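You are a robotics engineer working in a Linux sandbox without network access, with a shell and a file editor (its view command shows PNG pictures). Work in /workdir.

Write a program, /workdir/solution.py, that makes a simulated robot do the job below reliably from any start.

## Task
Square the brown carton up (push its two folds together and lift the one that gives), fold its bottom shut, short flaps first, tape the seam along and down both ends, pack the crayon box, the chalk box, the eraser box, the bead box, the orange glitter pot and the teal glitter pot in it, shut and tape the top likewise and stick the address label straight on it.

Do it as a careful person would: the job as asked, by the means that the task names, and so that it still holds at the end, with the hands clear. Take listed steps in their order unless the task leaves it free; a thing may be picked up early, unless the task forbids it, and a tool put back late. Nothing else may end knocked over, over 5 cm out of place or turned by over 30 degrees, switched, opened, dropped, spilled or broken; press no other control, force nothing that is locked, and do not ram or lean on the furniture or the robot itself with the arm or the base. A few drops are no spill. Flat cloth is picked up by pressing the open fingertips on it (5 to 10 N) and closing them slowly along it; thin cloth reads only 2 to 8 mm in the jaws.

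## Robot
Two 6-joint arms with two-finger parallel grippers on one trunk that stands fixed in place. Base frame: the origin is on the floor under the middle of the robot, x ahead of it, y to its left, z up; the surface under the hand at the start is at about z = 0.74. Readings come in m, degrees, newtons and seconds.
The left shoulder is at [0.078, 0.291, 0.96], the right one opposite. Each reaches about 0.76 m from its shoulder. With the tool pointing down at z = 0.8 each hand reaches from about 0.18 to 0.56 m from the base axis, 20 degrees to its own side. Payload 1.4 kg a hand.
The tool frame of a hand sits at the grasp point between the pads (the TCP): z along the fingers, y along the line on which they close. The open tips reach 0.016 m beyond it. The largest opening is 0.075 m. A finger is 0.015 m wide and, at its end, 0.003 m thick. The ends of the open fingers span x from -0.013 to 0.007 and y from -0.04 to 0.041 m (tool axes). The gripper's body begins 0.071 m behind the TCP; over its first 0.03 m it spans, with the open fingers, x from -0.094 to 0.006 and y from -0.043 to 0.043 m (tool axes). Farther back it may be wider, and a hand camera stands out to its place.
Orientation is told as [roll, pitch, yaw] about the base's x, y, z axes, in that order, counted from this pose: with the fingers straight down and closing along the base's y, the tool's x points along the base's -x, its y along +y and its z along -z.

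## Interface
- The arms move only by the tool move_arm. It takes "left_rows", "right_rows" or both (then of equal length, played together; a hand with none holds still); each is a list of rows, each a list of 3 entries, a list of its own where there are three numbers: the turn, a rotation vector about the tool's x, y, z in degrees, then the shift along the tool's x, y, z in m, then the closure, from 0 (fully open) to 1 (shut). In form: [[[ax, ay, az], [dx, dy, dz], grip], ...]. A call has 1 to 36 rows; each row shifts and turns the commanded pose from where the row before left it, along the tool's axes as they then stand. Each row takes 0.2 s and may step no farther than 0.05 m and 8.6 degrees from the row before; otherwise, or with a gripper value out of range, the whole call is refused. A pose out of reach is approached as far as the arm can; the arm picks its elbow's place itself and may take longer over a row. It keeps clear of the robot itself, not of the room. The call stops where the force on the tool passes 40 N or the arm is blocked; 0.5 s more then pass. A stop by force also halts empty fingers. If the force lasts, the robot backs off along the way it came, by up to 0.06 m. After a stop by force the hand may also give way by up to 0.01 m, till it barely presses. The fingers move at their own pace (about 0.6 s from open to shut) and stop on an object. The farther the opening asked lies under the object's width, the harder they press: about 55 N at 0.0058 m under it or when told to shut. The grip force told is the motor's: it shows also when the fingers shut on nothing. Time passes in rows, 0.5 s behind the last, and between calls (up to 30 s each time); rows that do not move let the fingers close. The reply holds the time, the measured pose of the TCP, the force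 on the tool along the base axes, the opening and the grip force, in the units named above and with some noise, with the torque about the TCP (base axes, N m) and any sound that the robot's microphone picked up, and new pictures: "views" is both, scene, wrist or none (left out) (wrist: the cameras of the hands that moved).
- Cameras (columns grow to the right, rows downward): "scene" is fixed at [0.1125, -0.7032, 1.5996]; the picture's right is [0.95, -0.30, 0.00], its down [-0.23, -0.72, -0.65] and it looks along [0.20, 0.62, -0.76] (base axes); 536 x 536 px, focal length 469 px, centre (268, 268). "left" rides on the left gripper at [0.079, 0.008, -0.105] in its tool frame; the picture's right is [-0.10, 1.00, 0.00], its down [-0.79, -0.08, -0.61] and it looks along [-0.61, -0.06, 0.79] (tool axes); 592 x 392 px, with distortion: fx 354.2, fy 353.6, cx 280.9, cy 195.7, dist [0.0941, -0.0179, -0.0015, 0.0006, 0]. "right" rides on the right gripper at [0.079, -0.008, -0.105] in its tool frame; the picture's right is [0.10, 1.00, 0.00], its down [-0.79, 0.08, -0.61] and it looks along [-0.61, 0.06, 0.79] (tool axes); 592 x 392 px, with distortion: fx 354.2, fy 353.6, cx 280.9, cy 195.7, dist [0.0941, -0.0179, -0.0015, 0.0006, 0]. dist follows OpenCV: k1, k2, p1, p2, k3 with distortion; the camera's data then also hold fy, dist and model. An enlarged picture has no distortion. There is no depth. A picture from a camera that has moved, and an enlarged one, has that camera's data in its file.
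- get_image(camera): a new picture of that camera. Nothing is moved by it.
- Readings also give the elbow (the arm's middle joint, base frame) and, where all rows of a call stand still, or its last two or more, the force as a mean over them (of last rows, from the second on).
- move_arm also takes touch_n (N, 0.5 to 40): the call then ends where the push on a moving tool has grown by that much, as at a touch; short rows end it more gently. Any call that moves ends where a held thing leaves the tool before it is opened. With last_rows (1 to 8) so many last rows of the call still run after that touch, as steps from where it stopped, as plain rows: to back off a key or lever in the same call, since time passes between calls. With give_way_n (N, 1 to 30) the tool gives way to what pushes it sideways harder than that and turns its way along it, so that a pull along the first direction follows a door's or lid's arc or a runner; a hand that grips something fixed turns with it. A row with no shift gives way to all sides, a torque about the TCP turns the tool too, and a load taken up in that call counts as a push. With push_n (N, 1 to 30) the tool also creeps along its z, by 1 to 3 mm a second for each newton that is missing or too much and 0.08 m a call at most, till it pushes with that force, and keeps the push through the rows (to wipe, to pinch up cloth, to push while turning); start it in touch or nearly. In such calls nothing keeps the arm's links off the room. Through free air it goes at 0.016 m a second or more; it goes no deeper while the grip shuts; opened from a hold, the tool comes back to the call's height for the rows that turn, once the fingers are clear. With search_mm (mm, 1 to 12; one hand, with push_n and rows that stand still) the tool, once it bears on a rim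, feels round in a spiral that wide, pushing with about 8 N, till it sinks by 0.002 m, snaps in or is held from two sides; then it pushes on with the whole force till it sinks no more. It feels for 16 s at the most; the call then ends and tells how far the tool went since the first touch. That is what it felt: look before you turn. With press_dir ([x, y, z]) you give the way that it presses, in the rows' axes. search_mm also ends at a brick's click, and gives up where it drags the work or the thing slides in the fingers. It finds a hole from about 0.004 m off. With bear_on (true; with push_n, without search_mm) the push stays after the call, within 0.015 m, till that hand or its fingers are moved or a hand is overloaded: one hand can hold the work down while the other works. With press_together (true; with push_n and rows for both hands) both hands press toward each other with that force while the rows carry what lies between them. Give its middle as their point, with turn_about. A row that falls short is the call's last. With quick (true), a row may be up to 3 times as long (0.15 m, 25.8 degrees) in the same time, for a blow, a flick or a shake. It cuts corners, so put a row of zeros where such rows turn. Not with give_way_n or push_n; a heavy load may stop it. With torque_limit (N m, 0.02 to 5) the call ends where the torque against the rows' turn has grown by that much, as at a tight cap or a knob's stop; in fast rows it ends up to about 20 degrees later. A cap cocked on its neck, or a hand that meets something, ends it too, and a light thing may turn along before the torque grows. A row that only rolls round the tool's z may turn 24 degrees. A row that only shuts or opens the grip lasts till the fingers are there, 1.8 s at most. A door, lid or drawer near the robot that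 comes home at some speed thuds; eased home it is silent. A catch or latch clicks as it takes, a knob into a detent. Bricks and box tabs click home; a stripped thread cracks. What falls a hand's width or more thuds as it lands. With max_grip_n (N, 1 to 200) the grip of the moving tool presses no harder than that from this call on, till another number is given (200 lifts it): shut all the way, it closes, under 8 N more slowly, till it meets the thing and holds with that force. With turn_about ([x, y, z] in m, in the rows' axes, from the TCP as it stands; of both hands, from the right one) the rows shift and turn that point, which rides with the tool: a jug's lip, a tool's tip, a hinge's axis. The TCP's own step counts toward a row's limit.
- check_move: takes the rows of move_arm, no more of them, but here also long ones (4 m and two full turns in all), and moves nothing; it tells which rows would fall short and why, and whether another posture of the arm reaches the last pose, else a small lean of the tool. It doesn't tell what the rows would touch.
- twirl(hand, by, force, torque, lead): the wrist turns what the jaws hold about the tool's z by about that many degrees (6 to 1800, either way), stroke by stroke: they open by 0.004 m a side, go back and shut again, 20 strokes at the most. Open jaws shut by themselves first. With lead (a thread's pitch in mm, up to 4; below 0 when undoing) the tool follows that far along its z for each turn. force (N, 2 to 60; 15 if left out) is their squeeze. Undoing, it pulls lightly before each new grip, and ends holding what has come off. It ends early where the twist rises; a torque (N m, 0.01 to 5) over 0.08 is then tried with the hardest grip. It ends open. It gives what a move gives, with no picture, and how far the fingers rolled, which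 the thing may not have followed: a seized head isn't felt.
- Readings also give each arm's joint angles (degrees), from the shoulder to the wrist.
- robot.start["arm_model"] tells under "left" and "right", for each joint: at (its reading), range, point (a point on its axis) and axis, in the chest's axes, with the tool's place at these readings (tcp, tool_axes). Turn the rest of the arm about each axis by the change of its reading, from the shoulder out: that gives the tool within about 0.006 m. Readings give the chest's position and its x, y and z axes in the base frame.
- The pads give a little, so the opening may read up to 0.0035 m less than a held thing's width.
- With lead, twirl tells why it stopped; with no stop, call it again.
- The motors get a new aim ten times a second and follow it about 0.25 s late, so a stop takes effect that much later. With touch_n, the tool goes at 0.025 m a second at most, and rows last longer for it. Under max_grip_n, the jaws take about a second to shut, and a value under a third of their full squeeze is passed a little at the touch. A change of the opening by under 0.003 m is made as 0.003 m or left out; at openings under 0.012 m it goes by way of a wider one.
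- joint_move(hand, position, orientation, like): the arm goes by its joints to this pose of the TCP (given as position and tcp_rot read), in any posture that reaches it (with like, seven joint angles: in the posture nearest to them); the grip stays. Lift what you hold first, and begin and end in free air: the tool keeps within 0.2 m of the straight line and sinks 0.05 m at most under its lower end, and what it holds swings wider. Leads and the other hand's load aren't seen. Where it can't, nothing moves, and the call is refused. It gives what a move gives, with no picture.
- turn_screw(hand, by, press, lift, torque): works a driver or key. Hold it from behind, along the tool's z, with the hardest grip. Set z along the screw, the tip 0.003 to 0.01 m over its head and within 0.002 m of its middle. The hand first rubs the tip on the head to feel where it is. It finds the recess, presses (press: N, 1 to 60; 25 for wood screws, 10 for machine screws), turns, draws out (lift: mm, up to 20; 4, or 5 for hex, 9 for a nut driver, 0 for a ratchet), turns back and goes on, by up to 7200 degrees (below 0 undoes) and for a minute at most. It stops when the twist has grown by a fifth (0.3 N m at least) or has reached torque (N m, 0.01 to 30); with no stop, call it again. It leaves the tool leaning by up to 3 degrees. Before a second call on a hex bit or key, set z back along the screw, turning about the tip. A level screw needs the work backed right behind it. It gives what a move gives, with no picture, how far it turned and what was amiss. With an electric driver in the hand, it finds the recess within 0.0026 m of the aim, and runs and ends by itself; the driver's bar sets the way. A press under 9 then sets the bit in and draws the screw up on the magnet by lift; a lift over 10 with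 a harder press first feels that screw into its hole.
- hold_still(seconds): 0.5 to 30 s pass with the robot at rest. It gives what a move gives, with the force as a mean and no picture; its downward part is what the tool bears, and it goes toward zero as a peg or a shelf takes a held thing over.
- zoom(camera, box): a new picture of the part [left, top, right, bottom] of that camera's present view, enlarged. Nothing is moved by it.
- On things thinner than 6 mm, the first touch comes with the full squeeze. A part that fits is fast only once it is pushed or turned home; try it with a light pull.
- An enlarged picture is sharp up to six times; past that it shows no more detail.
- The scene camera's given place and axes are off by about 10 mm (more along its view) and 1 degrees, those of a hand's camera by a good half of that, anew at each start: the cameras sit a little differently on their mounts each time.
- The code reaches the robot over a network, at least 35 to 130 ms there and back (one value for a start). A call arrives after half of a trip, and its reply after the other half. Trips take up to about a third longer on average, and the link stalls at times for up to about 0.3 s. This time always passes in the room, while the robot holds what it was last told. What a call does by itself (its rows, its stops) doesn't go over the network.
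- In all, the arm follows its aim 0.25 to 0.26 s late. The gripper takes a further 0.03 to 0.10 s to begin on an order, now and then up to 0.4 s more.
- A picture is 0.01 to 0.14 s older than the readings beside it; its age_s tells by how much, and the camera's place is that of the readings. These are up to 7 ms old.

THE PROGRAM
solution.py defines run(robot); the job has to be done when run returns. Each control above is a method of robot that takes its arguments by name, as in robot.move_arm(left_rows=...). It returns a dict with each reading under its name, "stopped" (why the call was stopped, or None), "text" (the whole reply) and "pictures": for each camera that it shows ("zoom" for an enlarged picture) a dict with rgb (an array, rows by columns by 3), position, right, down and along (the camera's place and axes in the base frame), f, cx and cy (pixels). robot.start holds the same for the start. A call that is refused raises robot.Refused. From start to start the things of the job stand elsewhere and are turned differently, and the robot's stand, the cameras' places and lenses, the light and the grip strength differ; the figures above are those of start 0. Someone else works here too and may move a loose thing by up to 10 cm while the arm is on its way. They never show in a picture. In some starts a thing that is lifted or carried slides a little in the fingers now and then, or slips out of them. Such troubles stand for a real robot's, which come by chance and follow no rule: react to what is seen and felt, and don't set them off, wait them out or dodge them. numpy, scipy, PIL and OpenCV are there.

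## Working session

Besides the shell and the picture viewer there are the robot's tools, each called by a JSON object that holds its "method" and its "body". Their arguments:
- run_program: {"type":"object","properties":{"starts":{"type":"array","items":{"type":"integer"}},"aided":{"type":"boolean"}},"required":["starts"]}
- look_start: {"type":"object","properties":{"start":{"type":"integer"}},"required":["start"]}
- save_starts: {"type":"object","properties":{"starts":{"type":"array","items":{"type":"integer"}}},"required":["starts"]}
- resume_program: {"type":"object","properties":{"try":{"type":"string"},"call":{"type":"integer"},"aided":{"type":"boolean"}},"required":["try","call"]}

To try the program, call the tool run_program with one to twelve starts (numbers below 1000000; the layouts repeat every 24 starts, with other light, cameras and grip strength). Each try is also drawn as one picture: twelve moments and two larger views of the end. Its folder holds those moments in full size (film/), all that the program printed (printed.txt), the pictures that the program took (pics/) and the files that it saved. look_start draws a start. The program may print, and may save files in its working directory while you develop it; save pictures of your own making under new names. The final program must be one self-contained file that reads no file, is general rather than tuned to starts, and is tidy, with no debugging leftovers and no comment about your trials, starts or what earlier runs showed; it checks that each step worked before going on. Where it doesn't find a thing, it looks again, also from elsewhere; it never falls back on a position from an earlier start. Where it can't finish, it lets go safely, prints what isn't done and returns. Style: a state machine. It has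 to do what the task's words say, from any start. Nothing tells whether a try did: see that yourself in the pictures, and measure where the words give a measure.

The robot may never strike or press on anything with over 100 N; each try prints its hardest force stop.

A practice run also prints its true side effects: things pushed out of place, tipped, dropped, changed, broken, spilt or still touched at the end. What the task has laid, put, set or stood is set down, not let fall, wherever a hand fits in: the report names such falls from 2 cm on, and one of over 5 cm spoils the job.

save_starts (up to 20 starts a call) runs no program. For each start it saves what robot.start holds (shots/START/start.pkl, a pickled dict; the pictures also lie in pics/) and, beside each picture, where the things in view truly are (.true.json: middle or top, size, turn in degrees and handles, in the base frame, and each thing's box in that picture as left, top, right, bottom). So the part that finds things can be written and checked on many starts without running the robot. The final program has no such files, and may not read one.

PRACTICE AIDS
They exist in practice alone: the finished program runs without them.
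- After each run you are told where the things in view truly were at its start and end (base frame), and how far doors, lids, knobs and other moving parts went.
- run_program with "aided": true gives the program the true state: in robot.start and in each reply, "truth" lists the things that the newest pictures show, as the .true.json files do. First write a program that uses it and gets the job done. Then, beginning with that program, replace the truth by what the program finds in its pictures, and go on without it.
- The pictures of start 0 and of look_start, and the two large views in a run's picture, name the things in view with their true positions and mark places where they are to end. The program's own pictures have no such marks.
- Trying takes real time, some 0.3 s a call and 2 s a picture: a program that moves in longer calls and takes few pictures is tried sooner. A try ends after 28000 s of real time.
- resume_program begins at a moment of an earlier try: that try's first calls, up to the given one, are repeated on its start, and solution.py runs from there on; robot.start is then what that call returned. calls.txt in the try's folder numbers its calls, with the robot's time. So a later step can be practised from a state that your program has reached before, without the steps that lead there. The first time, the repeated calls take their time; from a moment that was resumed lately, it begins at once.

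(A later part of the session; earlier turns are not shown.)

```bash
cd /workdir; cat src/c_cam.py src/d_body.py
```

```text
# ---------------------------------------------------------------- pictures

TABLE_GREEN = vec(115, 150, 122)
TABLE_MIDDLE = vec((.39, -.45), (.72, -.45), (.72, .5), (.39, .5))


class Camera:
    """A picture with the pose and the lens of the camera that took it."""

    def __init__(self, picture):
        self.rgb = np.asarray(picture["rgb"], np.float32)
        turn = np.column_stack([picture["right"], picture["down"], picture["along"]])
        self.pose = Pose(np.array(picture["position"], float), Rotation.from_matrix(turn).as_matrix())
        self.f = vec(picture["f"], picture.get("fy", picture["f"]))
        self.c = vec(picture["cx"], picture["cy"]) - 0.5
        self.dist = np.array(picture.get("dist", np.zeros(5)), float)
        self.clear = np.ones(self.rgb.shape[:2], np.uint8)

    def placed(self, pose):
        other = object.__new__(Camera)
        other.__dict__.update(self.__dict__, pose=pose)
        return other

    def bend(self, n):
        k1, k2, p1, p2, k3 = self.dist
        x, y = n[..., 0], n[..., 1]
        r2 = np.minimum(x * x + y * y, 2.0)
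        k = 1 + r2 * (k1 + r2 * (k2 + r2 * k3))
        return np.stack([x * k + 2 * p1 * x * y + p2 * (r2 + 2 * x * x),
                         y * k + p1 * (r2 + 2 * y * y) + 2 * p2 * x * y], -1)

    def project(self, points):
        local = self.pose.local(points)
        return self.bend(local[..., :2] / np.maximum(local[..., 2:], 1e-3)) * self.f + self.c

    def rays(self, pixels):
        goal = (np.asarray(pixels, float) - self.c) / self.f
        n = goal.copy()
        for _ in range(6):
            n += goal - self.bend(n)
        return np.concatenate([n, np.ones_like(n[..., :1])], -1) @ self.pose.R.T

    def at_height(self, pixels, z):
        d = self.rays(pixels)
        return self.pose.p + d * ((z - self.pose.p[2]) / d[..., 2:])

    def shows(self, pixels, border=2):
        rows, columns = self.rgb.shape[:2]
        u, v = pixels[..., 0], pixels[..., 1]
        return (u > border) & (u < columns - 1 - border) & (v > border) & (v < rows - 1 - border)

    def sample(self, pixels, image=None):
        image = np.asarray(self.rgb if image is None else image, np.float32)
        grid = np.clip(pixels, -1e4, 1e4).astype(np.float32)
        flat = grid.ndim == 2
        grid = grid[None] if flat else grid
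        values = cv2.remap(image, grid[..., 0], grid[..., 1], cv2.INTER_LINEAR,
                           borderMode=cv2.BORDER_REPLICATE)
        return values[0] if flat else values

    def smooth(self, sigma=0.7):
        return cv2.GaussianBlur(self.rgb, (0, 0), sigma)

    def hide(self, middles, radii):
        """Mark what these balls cover as unseen."""
        depths = self.pose.local(middles)[:, 2]
        for pixel, depth, radius in zip(self.project(middles), depths, radii):
            if depth > radius + .025:
                cv2.circle(self.clear, (int(pixel[0]), int(pixel[1])), int(self.f[0] * radius / depth), 0, -1)

    def within(self, corners, margin=0.0):
        """Which pixels look into an outline on the table, or into a margin round it."""
        rows, columns = self.clear.shape
        pixels = np.stack(np.meshgrid(np.arange(1.5, columns, 4), np.arange(1.5, rows, 4)), -1)
        within = (inside(corners, self.at_height(pixels, TABLE)) > -margin) & (self.rays(pixels)[..., 2] < 0)
        return cv2.resize(within.astype(np.uint8), (columns, rows), interpolation=cv2.INTER_NEAREST) > 0

    def confine(self, corners, margin):
        """Mark what lies beyond an outline on the table as unseen."""
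        self.clear &= self.within(corners, margin)
        return self

    def colours(self, points):
        """The colours at points, and which of them are seen."""
        pixels = self.project(points)
        seen = self.shows(pixels) & (self.pose.local(points)[..., 2] > .02) & (self.sample(pixels, self.clear) > .5)
        return self.sample(pixels, self.smooth(.6)), seen


def hsv(rgb):
    """Hue in degrees, saturation from 0 to 1 and value from 0 to 255."""
    pixels = np.asarray(rgb, np.float32)
    converted = cv2.cvtColor(pixels.reshape(1, -1, 3), cv2.COLOR_RGB2HSV).reshape(pixels.shape)
    return converted[..., 0], converted[..., 1], converted[..., 2]


def coloured(rgb, hues, saturations, values=(0, 999)):
    h, s, v = hsv(rgb)
    return (((h - hues[0]) % 360 <= hues[1] - hues[0]) & (s >= saturations[0]) & (s <= saturations[1])
            & (v >= values[0]) & (v <= values[1]))


def is_table(rgb):
    return coloured(rgb, (100, 170), (.11, .45), (35, 999))


def is_board(rgb):
    return coloured(rgb, (20, 46), (.25, .56), (110, 999))


def colour_gains(camera, corners, before=None):
    """The gains that give the table its usual green within an outline. Those from before stay where too little of it shows."""
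    table = coloured(camera.rgb, (98, 178), (.13, .4), (70, 999)) & camera.within(corners)
    if table.mean() < (.01 if before is None else .08):
        return before
    gains = TABLE_GREEN / np.median(camera.rgb[table], 0)
    return gains if before is None or table.mean() > .35 or np.ptp(np.log(gains / before)) < .12 else before


def grid(low, high, step, z):
    """Points on a level plane: rows run along x, columns along y."""
    x, y = np.meshgrid(np.arange(low[0], high[0], step), np.arange(low[1], high[1], step), indexing="ij")
    return np.stack([x, y, np.full_like(x, z)], -1)


Edges = namedtuple("Edges", "points pixels normals")


def find_edges(camera, points, along, outward, reach, judge):
    """Where a model's edge points really lie in a picture, sought across the edge.

    `judge(inner, near_inner, near_outer, outer)` gets the colours on both sides of each place and
    rates it. Returns which points were found, their pixels and the edges' normals in the picture.
    """
    pixels = camera.project(points)
    tangents = camera.project(points + along * 1e-3) - pixels
    normals = tangents[:, ::-1] * vec(-1, 1) / (np.linalg.norm(tangents, axis=1, keepdims=True) + 1e-9)
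    normals *= np.sign(((camera.project(points + outward * 1e-3) - pixels) * normals).sum(1))[:, None]
    offsets = np.arange(-reach - 4, reach + 4.01, 0.5)
    spots = pixels[:, None] + offsets[None, :, None] * normals[:, None]
    colours = camera.sample(spots, camera.smooth())
    rating = judge(colours[:, :-16], colours[:, 7:-9], colours[:, 9:-7], colours[:, 16:])
    rating = np.where(camera.shows(spots[:, 8:-8], 5), rating, 0)
    rows = np.arange(len(points))
    best = rating.argmax(1)
    found = (rating[rows, best] > 0) & (best > 0) & (best < rating.shape[1] - 1)
    best = np.clip(best, 1, rating.shape[1] - 2)
    a, b, c = (rating[rows, best + k] for k in (-1, 0, 1))
    between = np.clip(.5 * (a - c) / np.minimum(a - 2 * b + c, -1e-6), -.5, .5)
    return found, pixels + (offsets[8:-8][best] + .5 * between)[:, None] * normals, normals


def edge_misfit(camera, edges, frame=BASE):
    return ((camera.project(frame @ edges.points) - edges.pixels) * edges.normals).sum(1)


def strokes(segments):
    """Points, directions and outward directions along segments (start, end, outward, count)."""
    points = np.vstack([np.linspace(a, b, n) for a, b, _, n in segments])
    along = np.vstack([[unit(np.subtract(b, a))] * n for a, b, _, n in segments])
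    return points, along, np.vstack([[out] * n for _, _, out, n in segments]).astype(float)


# ---------------------------------------------------------------- moving and looking

STAND = block(BASE, (-.16, -.44, .5), (.16, .44, .935))
MAST = block(BASE, (-.16, -.05, .8), (-.03, .05, 1.7))
CLUTTER = block(BASE, (.15, -1, .5), (1.2, 1, .80))
PARKING = {"left": (55, 75, 95, 115), "right": (-77, -95, -115)}
TABLE_TOP = block(BASE, (.15, -1, .5), (1.2, 1, TABLE))
HAND_ROOM, STAND_ROOM, FREE_AIR = .025, .016, .022
FREE = np.zeros(3)
SIGHT = unit(vec(0, -.15, 1))
ATTITUDES = np.array([pointing(toward, tilt, roll) for toward in range(-120, 121, 20) for tilt in (12, 24, 36, 48, 60, 72)
                      for roll in range(-180, 180, 30)])


def crowding(rooms, enough=18):
    """The cost of the poses on a way (last axis) that have less than enough room."""
    return (np.maximum(enough - rooms, 0) ** 2).sum(-1)


def smoothest(rooms, costs=0.0):
    """One attitude for each row of rooms, with room in each and little turning between them."""
    turns = np.degrees(np.arccos(np.clip((np.einsum("aij,bij->ab", ATTITUDES, ATTITUDES) - 1) / 2, -1, 1)))
    total, choices = 30 * ATTITUDES[:, 2, 2], []
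    for cost in crowding(rooms[:, :, None]) + costs:
        steps = total + .04 * turns ** 2
        choices.append(steps.argmin(1))
        total = steps.min(1) + cost
    chosen = [total.argmin()]
    for choice in choices[:0:-1]:
        chosen.insert(0, choice[chosen[0]])
    log("  attitudes", ints([r[c] for r, c in zip(rooms, chosen)]), ints(100 * ATTITUDES[chosen[0], :, 2]), ints(100 * ATTITUDES[chosen[-1], :, 2]))
    return ATTITUDES[chosen]


class Body:
    """Both arms and the cameras, worked in true coordinates."""

    def __init__(self, robot):
        self.robot = robot
        self.arms = {hand: Arm(hand, robot.start) for hand in HANDS}
        self.left, self.right = self.arms["left"], self.arms["right"]
        self.scene = Camera(robot.start["pictures"]["scene"])
        self.scene_error = BASE
        self.table = TABLE_MIDDLE
        self.gains = {name: colour_gains(Camera(picture), self.table) for name, picture in robot.start["pictures"].items()}
        self.things, self.heard = {}, ""
        self.random = np.random.default_rng(1)
        self.parks = {hand: self.parking(hand) for hand in HANDS}

    def parking(self, hand):
        """The pose beside the robot in which an arm hides least of the work from the scene camera."""
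        arm = self.arms[hand]
        points = np.vstack([grid(*area).reshape(-1, 3) for area in (
            ((.25, -.45), (.75, .55), .04, TABLE), ((.28, -.2), (.64, .22), .03, TABLE), ((.36, -.17), (.58, .07), .03, .93))])
        poses = {toward: Pose(arm.foot + vec(.31 * cos(toward), .31 * sin(toward), .031), rot(Z, toward - 15 * SIDE[hand]) @ DOWN)
                 for toward in PARKING[hand]}
        return poses[min(poses, key=lambda toward: self.hidden(hand, arm.angles(poses[toward]), points) + .0004 * abs(toward))]

    def hidden(self, hand, q, points):
        """The part of these points that an arm hides from the scene camera."""
        eye = self.scene.pose.p
        middles, radii = self.arms[hand].balls(q[None])
        return (np.linalg.norm(np.cross(unit(points - eye)[:, None], middles[0] - eye), axis=-1) < radii).any(1).mean()

    def read(self, reply):
        for arm in self.arms.values():
            arm.read(reply)
        self.heard += "".join(re.findall("heard:.*", reply["text"]))
        return reply

    def other(self, hand):
        return self.right if hand == "left" else self.left

    def play(self, paths, **options):
        """Run rows of (motor angles, grip, force) for one or both hands.

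        Each joint is told a little more than wanted, to make up for its friction."""
        count = max(len(path) for path in paths.values())
        commands = {hand: [] for hand in paths}
        for hand, path in paths.items():
            arm = self.arms[hand]
            aim, lead = arm.aim, arm.lead
            for q, grip, force in list(path) + [path[-1]] * (count - len(path)):
                pushed = np.clip(lead + 4 * (q - aim), np.minimum(lead, -FRICTION), np.maximum(lead, FRICTION))
                aim, lead, bias = q, pushed, arm.bias_for(q, force)
                p, R, _, _ = chain(hand, np.clip(aim + lead + bias, LIMITS[:, 0] + .5, LIMITS[:, 1] - .5))
                commands[hand].append((Pose(p[0], R[0]), grip, aim, lead, bias, force))
        steps, origins = {hand: [] for hand in paths}, []
        for k in range(count):
            spans = {hand: (commands[hand][k - 1][0] if k else self.arms[hand].sent, commands[hand][k][0])
                     for hand in paths}
            parts = int(max(max(norm(b.p - a.p) / .0495, norm(rotvec(a.R.T @ b.R)) / 8.5)
                            for a, b in spans.values())) + 1
            origins += [k] * parts
            for hand, (a, b) in spans.items():
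                steps[hand] += [(a.toward(b, (n + 1) / parts),) + commands[hand][k][1:] for n in range(parts)]
        for first in range(0, len(origins), 36):
            stopped = self.send({hand: rows[first:first + 36] for hand, rows in steps.items()}, options)
            if stopped:
                harmless = re.search(r"row (\d+).*(the held thing left|short by 0\.0[01])", stopped)
                if not harmless or any(self.arms[hand].held and self.arms[hand].width < .01 for hand in paths):
                    raise Trouble(stopped[:100])
                done = origins[min(first + int(harmless[1]), len(origins)) - 1] + ("short" in harmless[2])
                if done < count:
                    self.play({hand: path[min(done, len(path) - 1):] for hand, path in paths.items()}, **options)
                return

    def send(self, steps, options):
        """One call of the robot; gives the reason if it ended early."""
        arguments = dict(options)
        for hand, rows in steps.items():
            arm = self.arms[hand]
            arguments[hand + "_rows"] = []
            for pose, arm.grip, arm.aim, arm.lead, arm.bias, arm.force in rows:
                step = arm.sent.inverse() @ pose
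                arguments[hand + "_rows"].append([rotvec(step.R).tolist(), step.p.tolist(), float(arm.grip)])
                arm.sent = pose
        reply = self.read(self.robot.move_arm(**arguments))
        stopped = reply["stopped"] or next((line for line in reply["text"].splitlines() if "out of reach" in line), None)
        if stopped:
            self.left.astray = self.right.astray = True
            for hand in steps:
                arm = self.arms[hand]
                arm.sent, arm.aim, arm.force = read_pose(reply, hand), arm.q, np.zeros(3)
                arm.lead = arm.bias = np.zeros(6)
        return stopped

    def move(self, left=None, right=None, speed=.15, spin=35, **options):
        """Take the hands through poses in straight lines, in step with each other.

        An entry is a pose, a grip, a force to press with, or a tuple of these."""
        ways = {hand: way if isinstance(way, list) else [way]
                for hand, way in (("left", left), ("right", right)) if way is not None}
        paths = {hand: [] for hand in ways}
        now = {hand: [self.arms[hand].aimed, self.arms[hand].grip, self.arms[hand].force] for hand in ways}
        for k in range(max(len(way) for way in ways.values())):
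            goals = {hand: list(now[hand]) for hand in ways}
            for hand, way in ways.items():
                entry = way[min(k, len(way) - 1)]
                for part in entry if type(entry) is tuple else [entry]:
                    goals[hand][0 if isinstance(part, Pose) else 1 + np.ndim(part)] = part
< truncated lines 306-366 >
...lefts[k], rights[k]), forces * pushes[k]), speed=.05, spin=20); arms("shove %s" % forces.ravel().round(1))
            lags = -dot(vec(self.left.lag, self.right.lag), pushes[k])
            if k < 0 and lags.sum() < .002:
                return
            forces = (forces + 130 * lags[:, None]).clip(0, 8)

    def shut(self, hand, force=200):
        """Close the jaws with at most this force, and wait until they are at rest."""
        for _ in range(4):
            before = self.arms[hand].width
            self.move(**{hand: [1] * 3}, max_grip_n=force)
            if before - self.arms[hand].width < .001:
                return

    def wait(self, seconds):
        self.read(self.robot.hold_still(seconds=seconds))

    def clearance(self, hand, q, obstacles, partner=None, width=None, touched=(), force=FREE):
        """For each row of motor angles, the least distance of the arm and its load from things.

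        Only the fingertips may meet what is `touched`; `partner` is the other arm's motor angles."""
        arm, other = self.arms[hand], self.other(hand)
        middles, radii = arm.balls(q, width)
        gaps = [(distance_to(box, middles) - radii).min(1) for box in obstacles]
        gaps += [np.delete(distance_to(box, middles) - radii, TIP_BALLS, 1).min(1) + .004 for box in touched]
        slim = np.minimum(radii, .022)
        slim[HAND_BALLS] += STAND_ROOM
        gaps += [(distance_to(box, middles[:, 4:]) - slim[4:]).min(1) for box in (STAND, MAST)]
        own = np.linalg.norm(middles[:, LINKS:, None] - middles[:, None, :3], axis=-1)
        gaps.append((own - radii[LINKS:, None] - radii[:3]).min((1, 2)) - .04)
        if partner is not None:
            mine, my_radii = arm.claim(q, middles, radii, force)
            theirs, their_radii = other.claim(partner, *other.balls(partner), other.force)
            apart = np.linalg.norm(mine[:, :, None] - theirs[0], axis=-1)
            gaps.append((apart - my_radii[:, None] - their_radii).min((1, 2)) - HAND_ROOM)
        return np.min(gaps, 0)

    def ease(self, hand, poses, obstacles=(), **more):
        """For a stack of poses: the room at each, in degrees or millimetres, whichever is less."""
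        q = self.arms[hand].angles(poses)
        room = room_in_joints(q)
        hopeful = room > -5
        if hopeful.any():
            room[hopeful] = np.minimum(room[hopeful], 1000 * self.clearance(hand, q[hopeful], obstacles, **more) + 5)
        return room

    def easiest(self, hand, ways, obstacles=(), **more):
        """For ways of equally many poses: the least room on each."""
        poses = stack([pose for way in ways for pose in way])
        return self.ease(hand, poses, obstacles, **more).reshape(len(ways), -1).min(1)

    def rooms(self, hand, points, obstacles, touched):
        """The room for shut fingertips at each point (rows) in each attitude; `touched` has a list for each point."""
        return np.array([self.ease(hand, tip_at(point, ATTITUDES), obstacles, width=0, touched=there)
                         for point, there in zip(points, touched)])

    def attitude(self, hand, points, obstacles, touched, partners, tilt=90, force=FREE):
        """The tool axes with the most room for shut fingertips at these points, wherever the other arm is.

        They lean by more than `tilt` only if there is hardly any room otherwise."""
        rooms = self.rooms(hand, points, obstacles, touched)
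        chosen = np.argsort(-np.min(rooms, 0))[:250]
        rooms = [room[chosen] for room in rooms] + [
            self.ease(hand, tip_at(point, ATTITUDES[chosen]), width=0, partner=q, force=force)
            for q in partners for point in points[1:]]
        rise = ATTITUDES[chosen, 2, 2]
        beyond = room_in_joints(self.arms[hand].angles(tip_at(points[0], ATTITUDES[chosen]))) < -2
        best = np.argmin(crowding(np.transpose(rooms)) + 30 * rise + 900 * (rise > -cos(tilt)) + 1e6 * beyond)
        log("  attitude", hand, ints(np.array(rooms)[:, best]), ints(100 * ATTITUDES[chosen[best], :, 2]))
        return ATTITUDES[chosen[best]]

    def hulls(self, but=None):
        return [getattr(thing, "hull", thing) for name, thing in self.things.items() if name != but]

    @property
    def outlines(self):
        """What a hand in free air keeps away from."""
        return [CLUTTER, *self.hulls()]

    @property
    def surroundings(self):
        """All things but the carton."""
        return self.hulls(but="carton")

    @property
    def solids(self):
        """The same in detail, for a hand that is in among it."""
        return [TABLE_TOP, *(part for thing in self.things.values() for part in getattr(thing, "panels", [thing]))]

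    def way_out(self, hand, q, width=None):
        """Motor angles of a short straight way from these angles into free air."""
        arm, more = self.arms[hand], dict(partner=self.other(hand).q, width=width)
        if self.clearance(hand, q[None], self.outlines, **more)[0] > FREE_AIR:
            return q[None]
        pose, count = arm.pose_at(q), 1500
        mix, scatter, length = self.random.uniform((0, 0, .015), (1, 1, .2), (count, 3)).T[:, :, None]
        shift = length * unit(mix * Z - (1 - mix) * pose.R[:, 2] + .5 * scatter * self.random.normal(size=(count, 3)))
        turn = 2.5 * length * scatter * self.random.normal(size=(count, 3))

        def angles(chosen, parts):
            R = Rotation.from_rotvec((turn[chosen, None] * parts[:, None] ** 2).reshape(-1, 3)).as_matrix()
            tips = pose @ TIP + (shift[chosen, None] * parts[:, None]).reshape(-1, 3)
            return arm.angles(tip_at(tips, R @ pose.R))

        least_room = min(3.0, room_in_joints(q))
        ends = angles(np.arange(count), np.ones(1))
        lack = np.maximum(FREE_AIR - self.clearance(hand, ends, self.outlines, **more),
                          .01 * (least_room - room_in_joints(ends))).clip(0)
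        cost = length[:, 0] + .1 * np.linalg.norm(turn, axis=1) + 20 * lack
        chosen, parts = np.argsort(cost)[:160], np.linspace(0, 1, 11)
        ways = angles(chosen, parts)
        gaps = self.clearance(hand, ways, self.solids, **more).reshape(len(chosen), -1)
        wanted = np.minimum(.015, gaps[:, :1] + .25 * length[chosen] * parts)
        lack = np.maximum(wanted - gaps, .01 * (least_room - room_in_joints(ways).reshape(gaps.shape))).max(1)
        best = np.argmin(cost[chosen] + 20 * lack)
        if lack[best] > .004 or cost[chosen[best]] > .25: log("way_out", hand, "lack %.3f cost %.2f start %.3f" % (lack[best], cost[chosen[best]], gaps[0, 0]))
        return ways.reshape(len(chosen), -1, 6)[best]

    def route(self, hand, start, goal, width=None):
        """Motor angles of a way through free air: straight, or by one or two stops."""
        more = dict(obstacles=self.outlines, partner=self.other(hand).q, width=width)
        ends = np.array([start, goal])
        at_ends = self.clearance(hand, ends, **more) - .003
        room = min(3.0, *room_in_joints(ends))

        def shortfall(stops):
            q = np.vstack([np.linspace(a, b, int(np.abs(b - a).max() / 2.5) + 2) for a, b in zip(stops, stops[1:])])
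            wanted = np.minimum(.03, (at_ends + .0007 * np.abs(q[:, None] - ends).max(-1)).min(1))
            return max((wanted - self.clearance(hand, q, **more)).max(), .01 * (room - room_in_joints(q).min()))

        ways = [[start, goal]]
        for k in range(400):
            spread = vec(20, 22, 22, 25, 18, 10) * (.2 + k / 200)
            parts = [self.random.uniform(.15, .85)] if k % 2 else [.15, .85]
            lifted = spread * (self.random.normal(size=6) - vec(0, .7, .2, .3, 0, 0))
            ways.append([start] + [start + part * (goal - start) + lifted
                                   + .4 * spread * self.random.normal(size=6) for part in parts] + [goal])
        ways.sort(key=lambda stops: sum(norm((b - a) * vec(2, 2, 2, 1, 1, .5)) for a, b in zip(stops, stops[1:])))
        best, least = None, np.inf
        for k in range(1200):
            stops = ways[k] if k < len(ways) else [start, *(
                stop + 5 * self.random.normal(size=6) for stop in (best if len(best) > 2 else ways[1])[1:-1]), goal]
            lack = shortfall(stops)
            if lack < least:
                best, least = stops, lack
            if least <= .00001 * k:
                return best
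        raise Trouble(f"no free way for the {hand} arm")

    def leave(self, hand):
        """Draw the hand out from among things."""
        self.follow(hand, [(self.way_out(hand, self.arms[hand].aim), .45, self.arms[hand].grip)])

    def regain(self, hand):
        """Rows are steps from the commanded pose, which is only roughly known after a stop. So name it outright."""
        arm = self.arms[hand]
        self.leave(hand)
        turn = Rotation.from_matrix(arm.sent.R @ DOWN).as_euler("xyz", degrees=True)
        with suppress(self.robot.Refused):
            reply = self.robot.joint_move(hand=hand, position=arm.sent.p.tolist(), orientation=turn.tolist(), like=arm.joints)
            arm.astray = bool(self.read(reply)["stopped"])

    def travel(self, hand, pose, grip=None, pace=1.0):
        """Go to a pose through free air, round whatever is in the way."""
        arm = self.arms[hand]
        if arm.astray:
            self.regain(hand)
        goal = arm.angles(pose)
        if room_in_joints(goal) < -3:
            raise Trouble(f"the {hand} arm cannot reach")
        width = None if grip is None else WIDEST * (1 - grip)
        out, into = self.way_out(hand, arm.aim), self.way_out(hand, goal, width)[::-1]
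        across = self.route(hand, out[-1], into[0], None if grip is None else max(width, arm.width))
        grip = arm.grip if grip is None else grip
        self.follow(hand, [(out, .45, arm.grip), (np.array(across), pace, grip), (into, .45, grip)])

    def follow(self, hand, legs):
        """Run legs of (stops, pace, grip), straight in the motors' angles from stop to stop."""
        path = []
        for stops, pace, grip in legs:
            if len(stops) < 2:
                continue
            q = np.vstack([np.linspace(a, b, 12, endpoint=False) for a, b in zip(stops, stops[1:])] + [stops[-1]])
            p, R, _, _ = chain(hand, q)
            turns = Rotation.from_matrix(R[:-1].transpose(0, 2, 1) @ R[1:]).magnitude()
            rows = np.max([np.linalg.norm(np.diff(p, axis=0), axis=1) / .042, np.degrees(turns) / 7.5,
                           np.abs(np.diff(q, axis=0)).max(1) / 11], 0) / pace
            rows = np.r_[0, np.cumsum(rows)]
            times = np.r_[np.linspace(0, rows[-1], int(rows[-1]) + 2)[1:], rows[-1]]
            path += [(vec(*(np.interp(t, rows, joint) for joint in q.T)), grip, FREE) for t in times]
        if path:
            self.play({hand: path})

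    def approach(self, hand, pose, grip=None, back=.05):
        """Travel to where a straight run along the fingers leads to the pose."""
        self.travel(hand, drawn_back(pose, back), grip)
        self.settle(hand)

    def park(self, *hands):
        for hand in hands:
            if norm(self.arms[hand].aimed.p - self.parks[hand].p) > .03:
                self.travel(hand, self.parks[hand])

    def eye(self, hand):
        """The true pose of a hand's camera in the tool's axes."""
        arm = self.arms[hand]
        return Pose(arm.mount.p + arm.errors[16:19], from_rotvec(arm.errors[19:22]) @ arm.mount.R)

    def picture(self, name, box=None):
        """A picture, or an enlarged part of one, in the table's usual colours and with the camera's true pose."""
        if box is None:
            camera = Camera(self.robot.get_image(camera=name)["pictures"][name])
        else:
            camera = Camera(self.robot.zoom(camera=name, box=[int(side) for side in box])["pictures"]["zoom"])
        camera.pose = self.scene_error @ camera.pose if name == "scene" else self.arms[name].pose @ self.eye(name)
        self.gains[name] = colour_gains(camera, self.table, self.gains[name])
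        if self.gains[name] is not None:
            camera.rgb = camera.rgb * self.gains[name].astype(np.float32)
        for arm in self.arms.values():
            middles, radii = arm.balls(arm.q[None])
            camera.hide(middles[0], radii)
        return camera

    def look(self, around, size=.25):
        """The scene camera's picture, enlarged round a point."""
        seen = self.scene.placed(self.scene_error @ self.scene.pose)
        rows, columns = seen.clear.shape
        half = min(seen.f[0] * size / norm(around - seen.pose.p), rows / 2 - 1)
        u, v = np.clip(seen.project(around), half, vec(columns, rows) - half - 1)
        return self.picture("scene", (u - half, v - half, u + half, v + half))

    def overview(self):
        """The scene camera's whole picture at twice its size, pieced together from four."""
        v, u = (side // 2 for side in self.scene.clear.shape)
        pieces = [[self.picture("scene", (left, top, left + u, top + v)) for left in (0, u)] for top in (0, v)]
        camera = pieces[0][0]
        camera.rgb, camera.clear = (np.vstack([np.hstack([getattr(piece, part) for piece in row]) for row in pieces])
                                    for part in ("rgb", "clear"))
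        return camera

    def viewpoint(self, hand, target, distance, R):
        """The tool pose with these axes whose camera has the target over the fingertips."""
        return Pose(target - R @ (self.eye(hand) @ (distance * SIGHT)), R)

    def lookout(self, hand, target, distance, side=Z, keen=300):
        """The tool pose from which a hand's camera sees a target, from as near and as much from one side as the arm easily gets."""
        arm, views = self.arms[hand], []
        for farther in (0, .25, .5, .8):
            poses = self.viewpoint(hand, target, distance * (1 + farther), ATTITUDES)
            rooms = self.ease(hand, poses, self.outlines, partner=self.other(hand).q)
            costs = (crowding(rooms[:, None], 28) + keen * ATTITUDES @ self.eye(hand).R @ SIGHT @ unit(side)
                     + .15 * np.abs(arm.angles(poses) - arm.aim).sum(1) + 500 * farther)
            views.append((costs.min(), Pose(poses.p[costs.argmin()], poses.R[costs.argmin()])))
        return min(views, key=lambda view: view[0])[1]

    def view(self, hand, target, distance=.28, side=Z, keen=300):
        self.travel(hand, self.lookout(hand, target, distance, side, keen), 0)
        self.wait(.5)
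        return self.picture(hand)

    @property
    def idle(self):
        """The hands that neither hold nor press anything."""
        return [hand for hand, arm in self.arms.items() if arm.held is None and not arm.pinching and not arm.force.any()]

    def unblock(self, points):
        """Park the idle hands that hide some of these points from the scene camera."""
        for hand in self.idle:
            if self.hidden(hand, self.arms[hand].q, points) > .08:
                self.park(hand)
```

```bash
cd /workdir; cat src/g7_see.py
```

```text
# ---------------------------------------------------------------- finding things
#
# A thing is found by painting its outline over a picture and moving it until it covers its own colours.

def tint(own, otherwise=0.3, background=is_table):
    """Evidence for a thing in each pixel: 1 for its own colour, -1 for the background's."""
    return lambda rgb: np.where(own(rgb), 1, np.where(background(rgb), -1, otherwise)).astype(np.float32)


def hued(hues, saturations, values=(45, 999)):
    return lambda rgb: coloured(rgb, hues, saturations, values)


def is_bright_green(rgb):
    return coloured(rgb, (105, 160), (.28, 1)) & (rgb[..., 1] - (rgb[..., 0] + rgb[..., 2]) / 2 > 41)


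def is_orange(rgb):
    return coloured(rgb, (14, 35), (.57, 1), (150, 999)) | coloured(rgb, (14, 27), (.46, 1), (170, 999))


def is_yellow(rgb):
    return coloured(rgb, (41, 70), (.38, 1), (45, 999)) | coloured(rgb, (45, 62), (.3, 1), (160, 999))


def is_white(rgb):
    return coloured(rgb, (0, 360), (0, .2), (135, 999)) & ~is_table(rgb)


def drum(x, y, radius, low, high):
    return np.array([vec(x + radius * cos(a), y + radius * sin(a), z) for a in range(0, 360, 20) for z in (low, high)])


def brick(low, high, frame=BASE):
    return corners_of(block(frame, low, high))


# A look has layers, each a tint and the convex parts that have it, the ways that the thing may be turned, and how it lies.
Look = namedtuple("Look", "layers yaws lying", defaults=[BASE])
COLOURS = {"crayon box": is_yellow, "chalk box": is_bright_green,
           "eraser box": hued((250, 285), (.2, 1)), "bead box": hued((318, 352), (.14, .6)),
           "orange glitter pot": is_orange, "teal glitter pot": hued((174, 196), (.38, 1))}
CARD_FACE = Pose(np.zeros(3), rot(Y, 25))
LOOKS = {name: Look([(tint(COLOURS[name]), [drum(0, 0, good.size[0] / 2, 0, good.size[2]) if is_round(good) else rim(good)])],
                    [0] if is_round(good) else range(0, 180, 10)) for name, good in GOODS.items()}
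RED, HANDLE = tint(hued((348, 372), (.42, 1)), -.6), brick((-.153, -.028, .013), (-.028, -.006, .045))
LOOKS["gun"] = Look([(RED, [drum(.032, .009, .034, .052, .056), HANDLE])], range(0, 360, 8))
ROLL = drum(.032, .009, .053, .005, .053)
FALLEN_GUN = Look([(RED, [HANDLE]), (tint(hued((22, 48), (.5, 1)), -.6), [ROLL[ROLL[:, 1] < 0]])], range(0, 360, 8), ON_EDGE)
LOOKS["feeder"] = Look([(tint(hued((190, 260), (.08, .6), (10, 130)), 0), [brick((-.031, -.058, 0), (.083, .058, .072))]),
                        (tint(is_white, -.6), [brick((*-LABEL / 2, .075), (*LABEL / 2, .075))])], range(0, 360, 10))
LOOKS["card"] = Look([(tint(is_white, .5), [brick((0, -.21, 0), (.003, .21, .297), CARD_FACE)])], range(-40, 41, 10))
BROWN = hued((14, 50), (.24, .9), (25, 999))
BOARD, LABELLED_BOARD = tint(BROWN, -.1, lambda rgb: is_table(rgb) | is_white(rgb)), tint(BROWN, 0)

Fit = namedtuple("Fit", "found own contrast seen")
UNSEEN = Fit(None, 0.0, 0.0, 0.0)


def merit(fit):
    return fit.own * fit.contrast


class View:
    """A picture redrawn round a point, as evidence for the layers of a look."""

    SIZE = 200

    def __init__(self, camera, middle, radius, tints):
        away = middle - camera.pose.p
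        self.pose = Pose(camera.pose.p, axes(away, x=camera.pose.R[:, 0]))
        self.f = self.SIZE / 2 * np.sqrt(max(dot(away, away) / radius ** 2 - 1, .7))
        across = (np.arange(self.SIZE) - (self.SIZE - 1) / 2) / self.f
        spots = self.pose @ np.stack(np.broadcast_arrays(across, across[:, None], 1.0), -1)
        self.rgb, self.seen = camera.colours(spots)
        self.evidence = [test(self.rgb) * self.seen for test in tints]

    def project(self, points):
        local = self.pose.local(points)
        return local[..., :2] * (self.f / np.maximum(local[..., 2:], .02)) + (self.SIZE - 1) / 2

    def masks(self, layers):
        picture = np.zeros((self.SIZE, self.SIZE), np.uint8)
        for number, parts in enumerate(layers, 1):
            for part in parts:
                cv2.fillConvexPoly(picture, cv2.convexHull((16 * self.project(part) + .5).astype(np.int32)), number, shift=4)
        return [(picture == number + 1).view(np.uint8) for number in range(len(layers))]

    def score(self, layers):
        return sum(cv2.mean(evidence, mask)[0] * cv2.countNonZero(mask)
                   for evidence, mask in zip(self.evidence, self.masks(layers)))

    def evidence_round(self, layers):
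        """For the last layer: the evidence within its outline and round it, and how much of it is seen."""
        mask = self.masks(layers)[-1]
        ring = cv2.dilate(mask, np.ones((17, 17), np.uint8)) > cv2.dilate(mask, np.ones((5, 5), np.uint8))
        within = self.evidence[-1][(mask > 0) & self.seen]
        return within, self.evidence[-1][ring & self.seen], len(within) / max(mask.sum(), 1)


def judged(views, found, layers):
    within, ring, seen = zip(*(view.evidence_round(layers) for view in views))
    within, ring = np.concatenate(within), np.concatenate(ring)
    if min(len(within), len(ring)) < 20:
        return UNSEEN
    return Fit(found, (within == 1).mean(), within.mean() - ring.mean(), sum(seen))


def search(score, spread, rounds=20):
    """The numbers with the highest score, sought at random in a cloud that narrows round the best ones."""
    random, size = np.random.default_rng(0), 12 + 4 * len(spread)
    weights = np.log(size // 4 + .5) - np.log(np.arange(1, size // 4 + 1))
    weights /= weights.sum()
    best, cloud = np.zeros(len(spread)), np.diag(np.square(spread) + 1e-14)
    for _ in range(rounds):
        steps = random.normal(size=(size, len(spread))) @ np.linalg.cholesky(cloud).T
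        good = steps[np.argsort([-score(best + step) for step in steps])[:len(weights)]]
        best, cloud = best + weights @ good, .5 * cloud + .5 * good.T @ (good * weights[:, None])
    return best


def layers_at(look, place):
    return [[place @ part for part in parts] for _, parts in look.layers]


def views_of(cameras, points, margin, tints):
    middle = (points.min(0) + points.max(0)) / 2
    return [View(camera, middle, np.linalg.norm(points - middle, axis=1).max() + margin, tints) for camera in cameras]


def locate(cameras, look, place, spread=.01, turns=(0,)):
    """Where a thing lies that is near a place, turned from it by about one of these angles."""
    anchor = place @ look.layers[0][1][0].mean(0)
    starts = [place.turned(rot(Z, turn), anchor) for turn in turns]
    points = np.vstack([part for start in starts for parts in layers_at(look, start) for part in parts])
    views = views_of(cameras, points, .01 + 2 * spread, [test for test, _ in look.layers])

    def score(place):
        return sum(view.score(layers_at(look, place)) for view in views)

    def varied(x):
        return start.turned(rot(Z, x[2]), anchor).shifted(vec(x[0], x[1], 0))

    start = max(starts, key=score)
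    found = varied(search(lambda x: score(varied(x)), (spread, spread, 8.0 * (len(look.yaws) > 1))))
    return judged(views, found, layers_at(look, found))


def spot(camera, look):
    """The likeliest place of a thing anywhere in a picture."""
    test, part = look.layers[0][0], look.lying @ look.layers[0][1][0]
    anchor, step = part.mean(0), .002
    size = np.sqrt(part[:, :2].var(0).mean())
    points = grid((.1, -.75), (1.05, .75), step, TABLE + (part[:, 2].max() + anchor[2]) / 2)
    colours, seen = camera.colours(points)
    own = cv2.resize(((test(colours) == 1) & seen).astype(np.float32), None, fx=.5, fy=.5, interpolation=cv2.INTER_AREA)
    points = points[:2 * own.shape[0]:2, :2 * own.shape[1]:2]
    density = cv2.GaussianBlur(own, (0, 0), .35 * size / step) - cv2.GaussianBlur(own, (0, 0), size / step)
    fits = []
    for _ in range(3):
        at = points[np.unravel_index(density.argmax(), density.shape)]
        density[np.linalg.norm(points - at, axis=-1) < 2 * size] = 0
        fit = locate([camera], look, level(*(at - anchor)[:2], TABLE, 0) @ look.lying, size / 3, look.yaws)
        fits.append(fit if fit is UNSEEN else locate([camera], look, fit.found, size / 6, (0, 90)[:1 + (len(look.yaws) == 18)]))
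    return max(fits, key=lambda fit: merit(fit) * min(fit.seen / .4, 1))


def table_top(camera):
    """The corners of what a picture shows of the table. Each edge is where most rows of its green end."""
    points = grid((.1, -.9), (1.3, .9), .005, TABLE)
    colours, seen = camera.colours(points)
    green = is_table(colours) & seen
    shade = np.log((colours + 5) / np.median(colours[green & (inside(TABLE_MIDDLE, points) > 0)], 0))
    pieces, _ = ndimage.label(ndimage.binary_opening(green & (np.ptp(shade, axis=-1) < .16), iterations=3))
    sizes = np.bincount(pieces.ravel())
    green = (pieces > 0) & (sizes[pieces] > sizes[1:].max() / 5)
    x, y = (np.where(green, points[..., k], np.nan) for k in range(2))
    x, y = x[:, green.any(0)], y[green.any(1)]
    (near, far), (right, left) = ((np.percentile(np.nanmin(side, k), 25), np.percentile(np.nanmax(side, k), 75))
                                  for k, side in enumerate((x, y)))
    return vec((near, right), (far, right), (far, left), (near, left))


def grounded(carton):
    return carton._replace(pose=carton.pose.shifted((TABLE - panel_corners(carton)[..., 2].min()) * Z))


def panel_corners(carton):
    return np.array([corners_of(panel) for panel in carton.panels])


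def open_edges(carton, eye):
    """Points on the edges of the upper flaps and on the corners of the walls, their directions,
    which of them lie on a cut edge that shows the board's flutes, and which are in sight."""
    panels = carton.panels
    frames, halves = stack([panel.pose for panel in panels]), np.array([panel.half for panel in panels])
    along = np.linspace(-.85, .85, 6)
    spots = vec(*[(0, t, 1) for t in np.linspace(-.9, .9, 20)], *[(0, s, t) for s in (1, -1) for t in along])
    points = frames.p[:8, None] + np.einsum("nij,nkj->nki", frames.R[:8], spots * halves[:8, None])
    directions = np.where(spots[:, 2:] == 1, frames.R[:8, None, :, 1], frames.R[:8, None, :, 2])
    points, directions = points.reshape(-1, 3), directions.reshape(-1, 3)
    start, end = (np.einsum("nji,nkj->nki", frames.R, p - frames.p[:, None]) for p in (points, eye[None]))
    part = start[..., :1] / (start[..., :1] - end[..., :1] + 1e-9)
    crossed = (np.abs(start + part * (end - start))[..., 1:] < halves[:, None, 1:]).all(-1)
    cut = np.outer(np.arange(8) > 3, spots[:, 2] == 1).ravel()
    return points, directions, cut, ~(crossed & (np.abs(start[..., 0]) > .005) & (part[..., 0] > 0)).any(0)


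def locate_carton(cameras, carton, spread=.012, turn=6.0, shear=0.0, bend=(6.0,) * 4, board=BOARD):
    """The carton as it stands or lies, from a guess and how far its place, corner and upper flaps may be off."""
    views = views_of(cameras, panel_corners(carton).reshape(-1, 3), .015 + 2 * spread, [board])
    slopes = [np.dstack(np.gradient(cv2.GaussianBlur(np.log(view.rgb.sum(-1) + 30), (0, 0), .9))[::-1]) * view.seen[..., None]
              for view in views]
    spreads = vec(spread, spread, turn, shear, *bend)

    def varied(x):
        pose = carton.pose.turned(rot(Z, x[2]), carton.pose.p).shifted(vec(x[0], x[1], 0))
        corner = np.clip(carton.corner + np.clip(x[3], -55, 55), 2, 178)
        return grounded(Carton(pose, corner, tuple(np.clip(carton.upper + x[4:], -40, 100).round(2)), carton.lower))

    def score(x, sharp=0.0):
        guess = varied(x)
        total = sum(view.score([panel_corners(guess)]) for view in views) - 12 * np.sum(np.log1p((x / (spreads + 1e-6)) ** 2 / 2))
        for view, slope in zip(views, slopes) if sharp else ():
            points, directions, cut, shown = open_edges(guess, view.pose.p)
            pixels = view.project(points)
            along = unit(view.project(points + .01 * directions) - pixels)
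            there = cv2.remap(slope, pixels[None].astype(np.float32), None, cv2.INTER_LINEAR)[0]
            step, flutes = np.abs(dot(there, along[:, ::-1] * vec(-1, 1))), np.abs(dot(there, along)) * cut
            total += sharp * (np.minimum(step / .06, 1) + 1.5 * np.minimum(flutes / .04, 1)) @ shown
        return total

    x = search(score, spreads, 16)
    for _ in range(3):
        before = x
        for side in np.argsort(bend)[::-1][:np.count_nonzero(bend)]:
            changes = [change for change in np.arange(-25, 101, 2.5) - carton.upper[side] if abs(change) <= 4 * bend[side]]
            x = max((x + (change - x[4 + side]) * np.eye(8)[4 + side] for change in changes), key=lambda x: score(x, 6))
        settled = np.abs(x - before).max() < 12
        fine = np.minimum(spreads, vec(.002, .002, 1, 1.5, 3, 3, 3, 3) * (1 if settled else 4))
        x = x + search(lambda step: score(x + step, 6), fine, 12)
        if settled:
            break
    rivals = [varied(x)] + [varied(x)._replace(upper=SHUT)] * (min(bend) > 20)
    return max((judged(views, rival, [panel_corners(rival)]) for rival in rivals), key=merit)


def across_the_seam(camera, carton, points):
    """Colours at points of the carton's seam (middle row) and on bare board to both sides, and which are seen."""
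    return camera.colours(carton.pose @ (points + vec(-.052, 0, .052)[:, None, None] * Y))


def tape_on_lid(camera, carton):
    """The part of the seam that shows tape, which from above is less blue than the board."""
    points = vec(*[(x, y, HINGE_HEIGHT[LEFT] + SKIN) for x in np.linspace(-.095, .095, 20) for y in (-.006, .006)])
    colours, seen = across_the_seam(camera, carton, points)
    blue = colours[..., 2] / (colours[..., 0] + 1)
    beside = np.where(seen, blue, 9)[::2].min(0)
    seen = seen[1] & (beside < 9)
    return (blue[1] < beside - .05)[seen].mean() if seen.mean() > .3 else np.nan


def tape_on_end(camera, carton, end):
    """The same for an end wall, where the tape has another hue than the board, or gleams."""
    points = vec(*[(end * END, y, HINGE_HEIGHT[LEFT] - z) for y in np.linspace(-.012, .012, 5) for z in (.023, .027, .031)])
    colours, seen = across_the_seam(camera, carton, points)
    shades, seen = np.log(colours + 5), seen.all(0)
    red, green, blue = (shades[1] - shades[::2].mean(0)).T
    unlike = np.abs(green - red) / .05 + np.abs(blue - red) / .2 + red.clip(0) / .15
    return (unlike > 1.5)[seen].mean() if seen.mean() > .3 else np.nan


def is_sure(fit, seen=.5):
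    return fit.own > .2 and fit.contrast > .8 and fit.seen > seen


def outline_of(name, place):
    """The block that the arms keep away from."""
    if name in GOODS:
        return solid(GOODS[name], place)
    return {"gun": block(place, (-.155, -.065, 0), (.155, .065, .06)), "feeder": block(place, (-.057, -.066, 0), (.091, .066, .08)),
            "card": block(place @ CARD_FACE, (0, -.21, 0), (.15, .21, .3))}[name]


class Eyes:
    """Knows where the things lie, and looks for them again when asked."""

    LOOKOUTS = [vec(x, y, TABLE) for x, y in ((.45, .35), (.45, -.35), (.6, .15), (.6, -.1), (.35, .1))]

    def __init__(self, body):
        self.body, self.places = body, {}

    def on_table(self, points):
        """How far points lie within the table's edges."""
        return inside(self.body.table, points)

    def note(self, name, place):
        self.places[name], self.body.things[name] = place, outline_of(name, place)
        return place

    def unmistakable(self, name, camera):
        """The picture for finding one of the goods, with the carton and the gun's roll of tape marked as unseen."""
        carton, gun = self.body.things.get("carton"), self.places.get("gun")
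        if name not in GOODS:
            return camera
        camera = camera.placed(camera.pose)
        camera.clear = camera.clear.copy()
        for points in ([panel_corners(carton).reshape(-1, 3)] if isinstance(carton, Carton) else []) + (
                [gun @ drum(.032, .009, .066, 0, .06)] if gun else []):
            if camera.pose.local(points)[:, 2].min() > .03:
                cv2.fillConvexPoly(camera.clear, cv2.convexHull(camera.project(points).astype(np.int32)), 0)
        return camera

    def overviews(self, sought=()):
        """Pictures of the table: from the scene camera, and then from hands that are free to look round.

        The hands begin where what is still sought was last seen. They never look quite the same way twice, because
        their fingers hide things. The gun's handle may stick out over the table's edge."""
        body, margin = self.body, .12 * (sought == ["gun"])
        body.park(*body.idle)
        camera = body.overview()
        if body.table is TABLE_MIDDLE:
            body.table = table_top(camera)
        yield camera.confine(body.table, margin)
        for target in [self.places[name].p for name in sought if name in self.places] + self.LOOKOUTS:
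            hand = "left" if target[1] > 0 else "right"
            if hand in body.idle:
                camera = body.view(hand, target + body.random.uniform(-1, 1, 3) * vec(.04, .04, 0), .4)
                body.park(hand)
                yield camera.confine(body.table, margin)

    def seek(self, *names):
        """Look for things all over the table; give the names of those that were not found.

        Half a gun does not tell how it is turned, so the search goes on for a better view."""
        missing = list(names)
        for camera in self.overviews(missing):
            for name in list(missing):
                fit = spot(self.unmistakable(name, camera), LOOKS[name]); seen(name, fit, [camera])
                if name == "gun" and fit.own < .72:
                    fit = max(fit, spot(camera, FALLEN_GUN), key=lambda fit: merit(fit) * (fit.seen > .4)); seen(name, fit, [camera])
                if is_sure(fit, .25 if name == "card" else .4):
                    self.note(name, fit.found)
                    if name != "gun" or fit.seen > .7:
                        missing.remove(name)
            if not missing:
                break
        return missing

    def find(self, name):
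        if self.seek(name):
            raise Trouble(f"the {name} is not to be seen")
        return self.places[name]

    def confirm(self, name, hand):
        """Whether a hand's camera, or else the scene camera, shows the thing about where it was; notes just where."""
        was, cameras = self.places[name], [self.body.picture(hand)]
        if name in GOODS:
            cameras.append(self.unmistakable(name, self.body.look(was.p, .12)))
        fit = locate(cameras, LOOKS[name] if is_flat(was) else FALLEN_GUN, was, .006); seen(name, fit, cameras)
        if is_sure(fit, .2):
            return near(self.note(name, fit.found), was, .012, 8)
        self.find(name)
        return False

    def gone(self, name, hand):
        """Whether bare table shows where one of the goods has just been seen."""
        layers = layers_at(LOOKS[name], self.places[name])
        cameras = [self.body.picture(hand), self.unmistakable(name, self.body.look(self.places[name].p, .12))]
        views = views_of(cameras, layers[0][0], .01, [LOOKS[name].layers[0][0]])
        within = np.concatenate([view.evidence_round(layers)[0] for view in views]); log("   gone?", len(within), np.round((within == -1).sum() / max(len(within), 1), 2))
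        return (within == -1).sum() > .35 * len(within) + 50

    def flat(self, guess=None):
        """The frame of the flat carton: near a guess, or anywhere on the table."""
        body = self.body
        flat = guess and flat_from_edges([body.look(guess.p, .28)], guess)
        for camera in () if flat else self.overviews():
            flat = spot_flat(camera)
            close = flat and (body.look(flat.p, .28) if near(camera.pose, body.scene.pose, .1, 10) else camera)
            flat = flat and facing_of_flat(close, flat)
            flat = flat and (flat_from_edges([close], flat) or flat)
            if flat:
                break
        if not flat:
            raise Trouble("the flat carton is not to be seen")
        body.things["carton"] = moved(FLAT, flat); seen("flat", flat, [])
        return flat

    def glance(self, guess, hand, **doubt):
        """The carton as the scene camera and a hand's camera show it just now; the guess if they do not."""
        cameras = [self.body.picture(hand), self.body.look(guess.pose.p + .03 * Z, .26)]
        fit = locate_carton(cameras, guess, spread=.011, turn=4, **doubt); seen("carton", fit, cameras, guess, doubt)
        self.body.things["carton"] = fit.found if fit.own > .6 and fit.contrast > 1.2 else guess
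        return self.body.things["carton"]

    def carton(self, guesses, views=1, **doubt):
        """The carton as it is now, from the best of these guesses and at least so many views; None if it is like none."""
        body, guess = self.body, guesses[0]
        points = panel_corners(guess).reshape(-1, 3)
        body.things["carton"] = guess
        body.unblock(points)
        cameras = [body.look(points.mean(0), .26)]
        for hand in [None] + body.idle[::-1]:
            if hand:
                cameras.append(body.view(hand, guess.pose.p, .38, guess.pose.R @ vec(-SIDE[hand], 0, 1)))
                body.park(hand)
            if len(cameras) < min(views, 1 + len(body.idle)):
                continue
            fit = max((locate_carton(cameras, other, **doubt) for other in guesses), key=merit); seen("carton", fit, cameras, guess, doubt)
            if fit.own > .62 and fit.contrast > 1.35 and fit.seen > .55:
                body.things["carton"] = fit.found
                return fit.found
        return None

    def tape_missing(self, carton):
        """Whether the seam or an end wall is seen to lack tape."""
        body = self.body
        lid, ends = tape_on_lid(body.look(carton.pose.p + .04 * Z, .15), carton), []
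        for hand, end in zip(HANDS, (-1, 1)):
            camera = body.view(hand, carton.pose @ vec(end * END, 0, .025), .24, carton.pose.R @ vec(end, 0, .5)); keep(camera, "tape_" + hand); dump(camera, "tape_" + hand, carton=carton)
            lid = np.fmax(lid, tape_on_lid(camera, carton)) if hand == "left" else lid
            ends.append(tape_on_end(camera, carton, end))
            body.park(hand)
        log("  tape seen", np.round([lid, *ends], 2))
        return (vec(lid, *ends) < (.92, .4, .4)).any()

    def in_carton(self, name, carton):
        """Whether the left hand's camera, from right over the carton, shows one of the goods in it."""
        good = GOODS[name]
        top = FLOOR + good.goes_to[2] + good.size[2]
        camera = self.body.view("left", carton.pose @ vec(good.goes_to[0] / 2, 0, top), .3, keen=1800); keep(camera, "in_" + name); dump(camera, "in_" + name, carton=carton)
        colours, seen = camera.colours(carton.pose @ grid((-.1, -.07), (.1, .07), .003, top))
        own = COLOURS[name](colours) | (name == "chalk box") & is_table(colours); log("   in carton", ndimage.binary_opening(own & seen, np.ones((2, 2))).sum(), seen.mean().round(2), ints(1000 * carton.pose.local(camera.pose.p)))
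        return ndimage.binary_opening(own & seen, np.ones((2, 2))).sum() > 14

    def label(self, place, slope=0.0):
        """The fit of the label near its place on the lid, sloping down to it by this much; None if it is not there."""
        sheet = brick((-LABEL[0], -LABEL[1] / 2, 0), (0, LABEL[1] / 2, 0), Pose(LABEL[0] / 2 * X, rot(Y, slope)))
        cameras = [self.body.look(place.p, .15)]
        for last in (False, True):
            if last:
                cameras.append(self.body.view("left", place.p, .3))
            fit = locate(cameras, Look([(tint(is_white, -.6), [sheet])], (0, 180)), place, .012); seen("label", fit, cameras, place)
            if fit.own > .5 and fit.seen > (.3 if last else .55):
                return fit
        return None

    def posture(self, guess):
        """The carton as it stands while it is being turned over. Its outline is the same either way up."""
        body = self.body
        body.park(*HANDS)
        cameras = [body.look(guess.pose.p, .32)]
        for hand in HANDS:
            cameras.append(body.view(hand, guess.pose.p, .42, vec(-.5, SIDE[hand], .8)))
            body.park(hand)
        for spread, turn in ((.02, 8), (.06, 25)):
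            fits = [locate_carton(cameras, carton, spread, turn, bend=(0,) * 4) for carton in postures(guess)[:2]]; [seen("carton", fit, cameras, guess, {}) for fit in fits]
            fit = max(fits, key=merit)
            if fit.own > .85 and fit.contrast > 1.4 and abs(merit(fits[0]) - merit(fits[1])) > .15:
                upright = fit is fits[0] and guess.upper != SHUT and not tape_on_lid(cameras[0], fit.found) > .85; log("  tape on lid", tape_on_lid(cameras[0], fit.found))
                body.things["carton"] = postures(fit.found)[2] if upright else fit.found
                return body.things["carton"]
        raise Trouble("the carton is not as expected")
```

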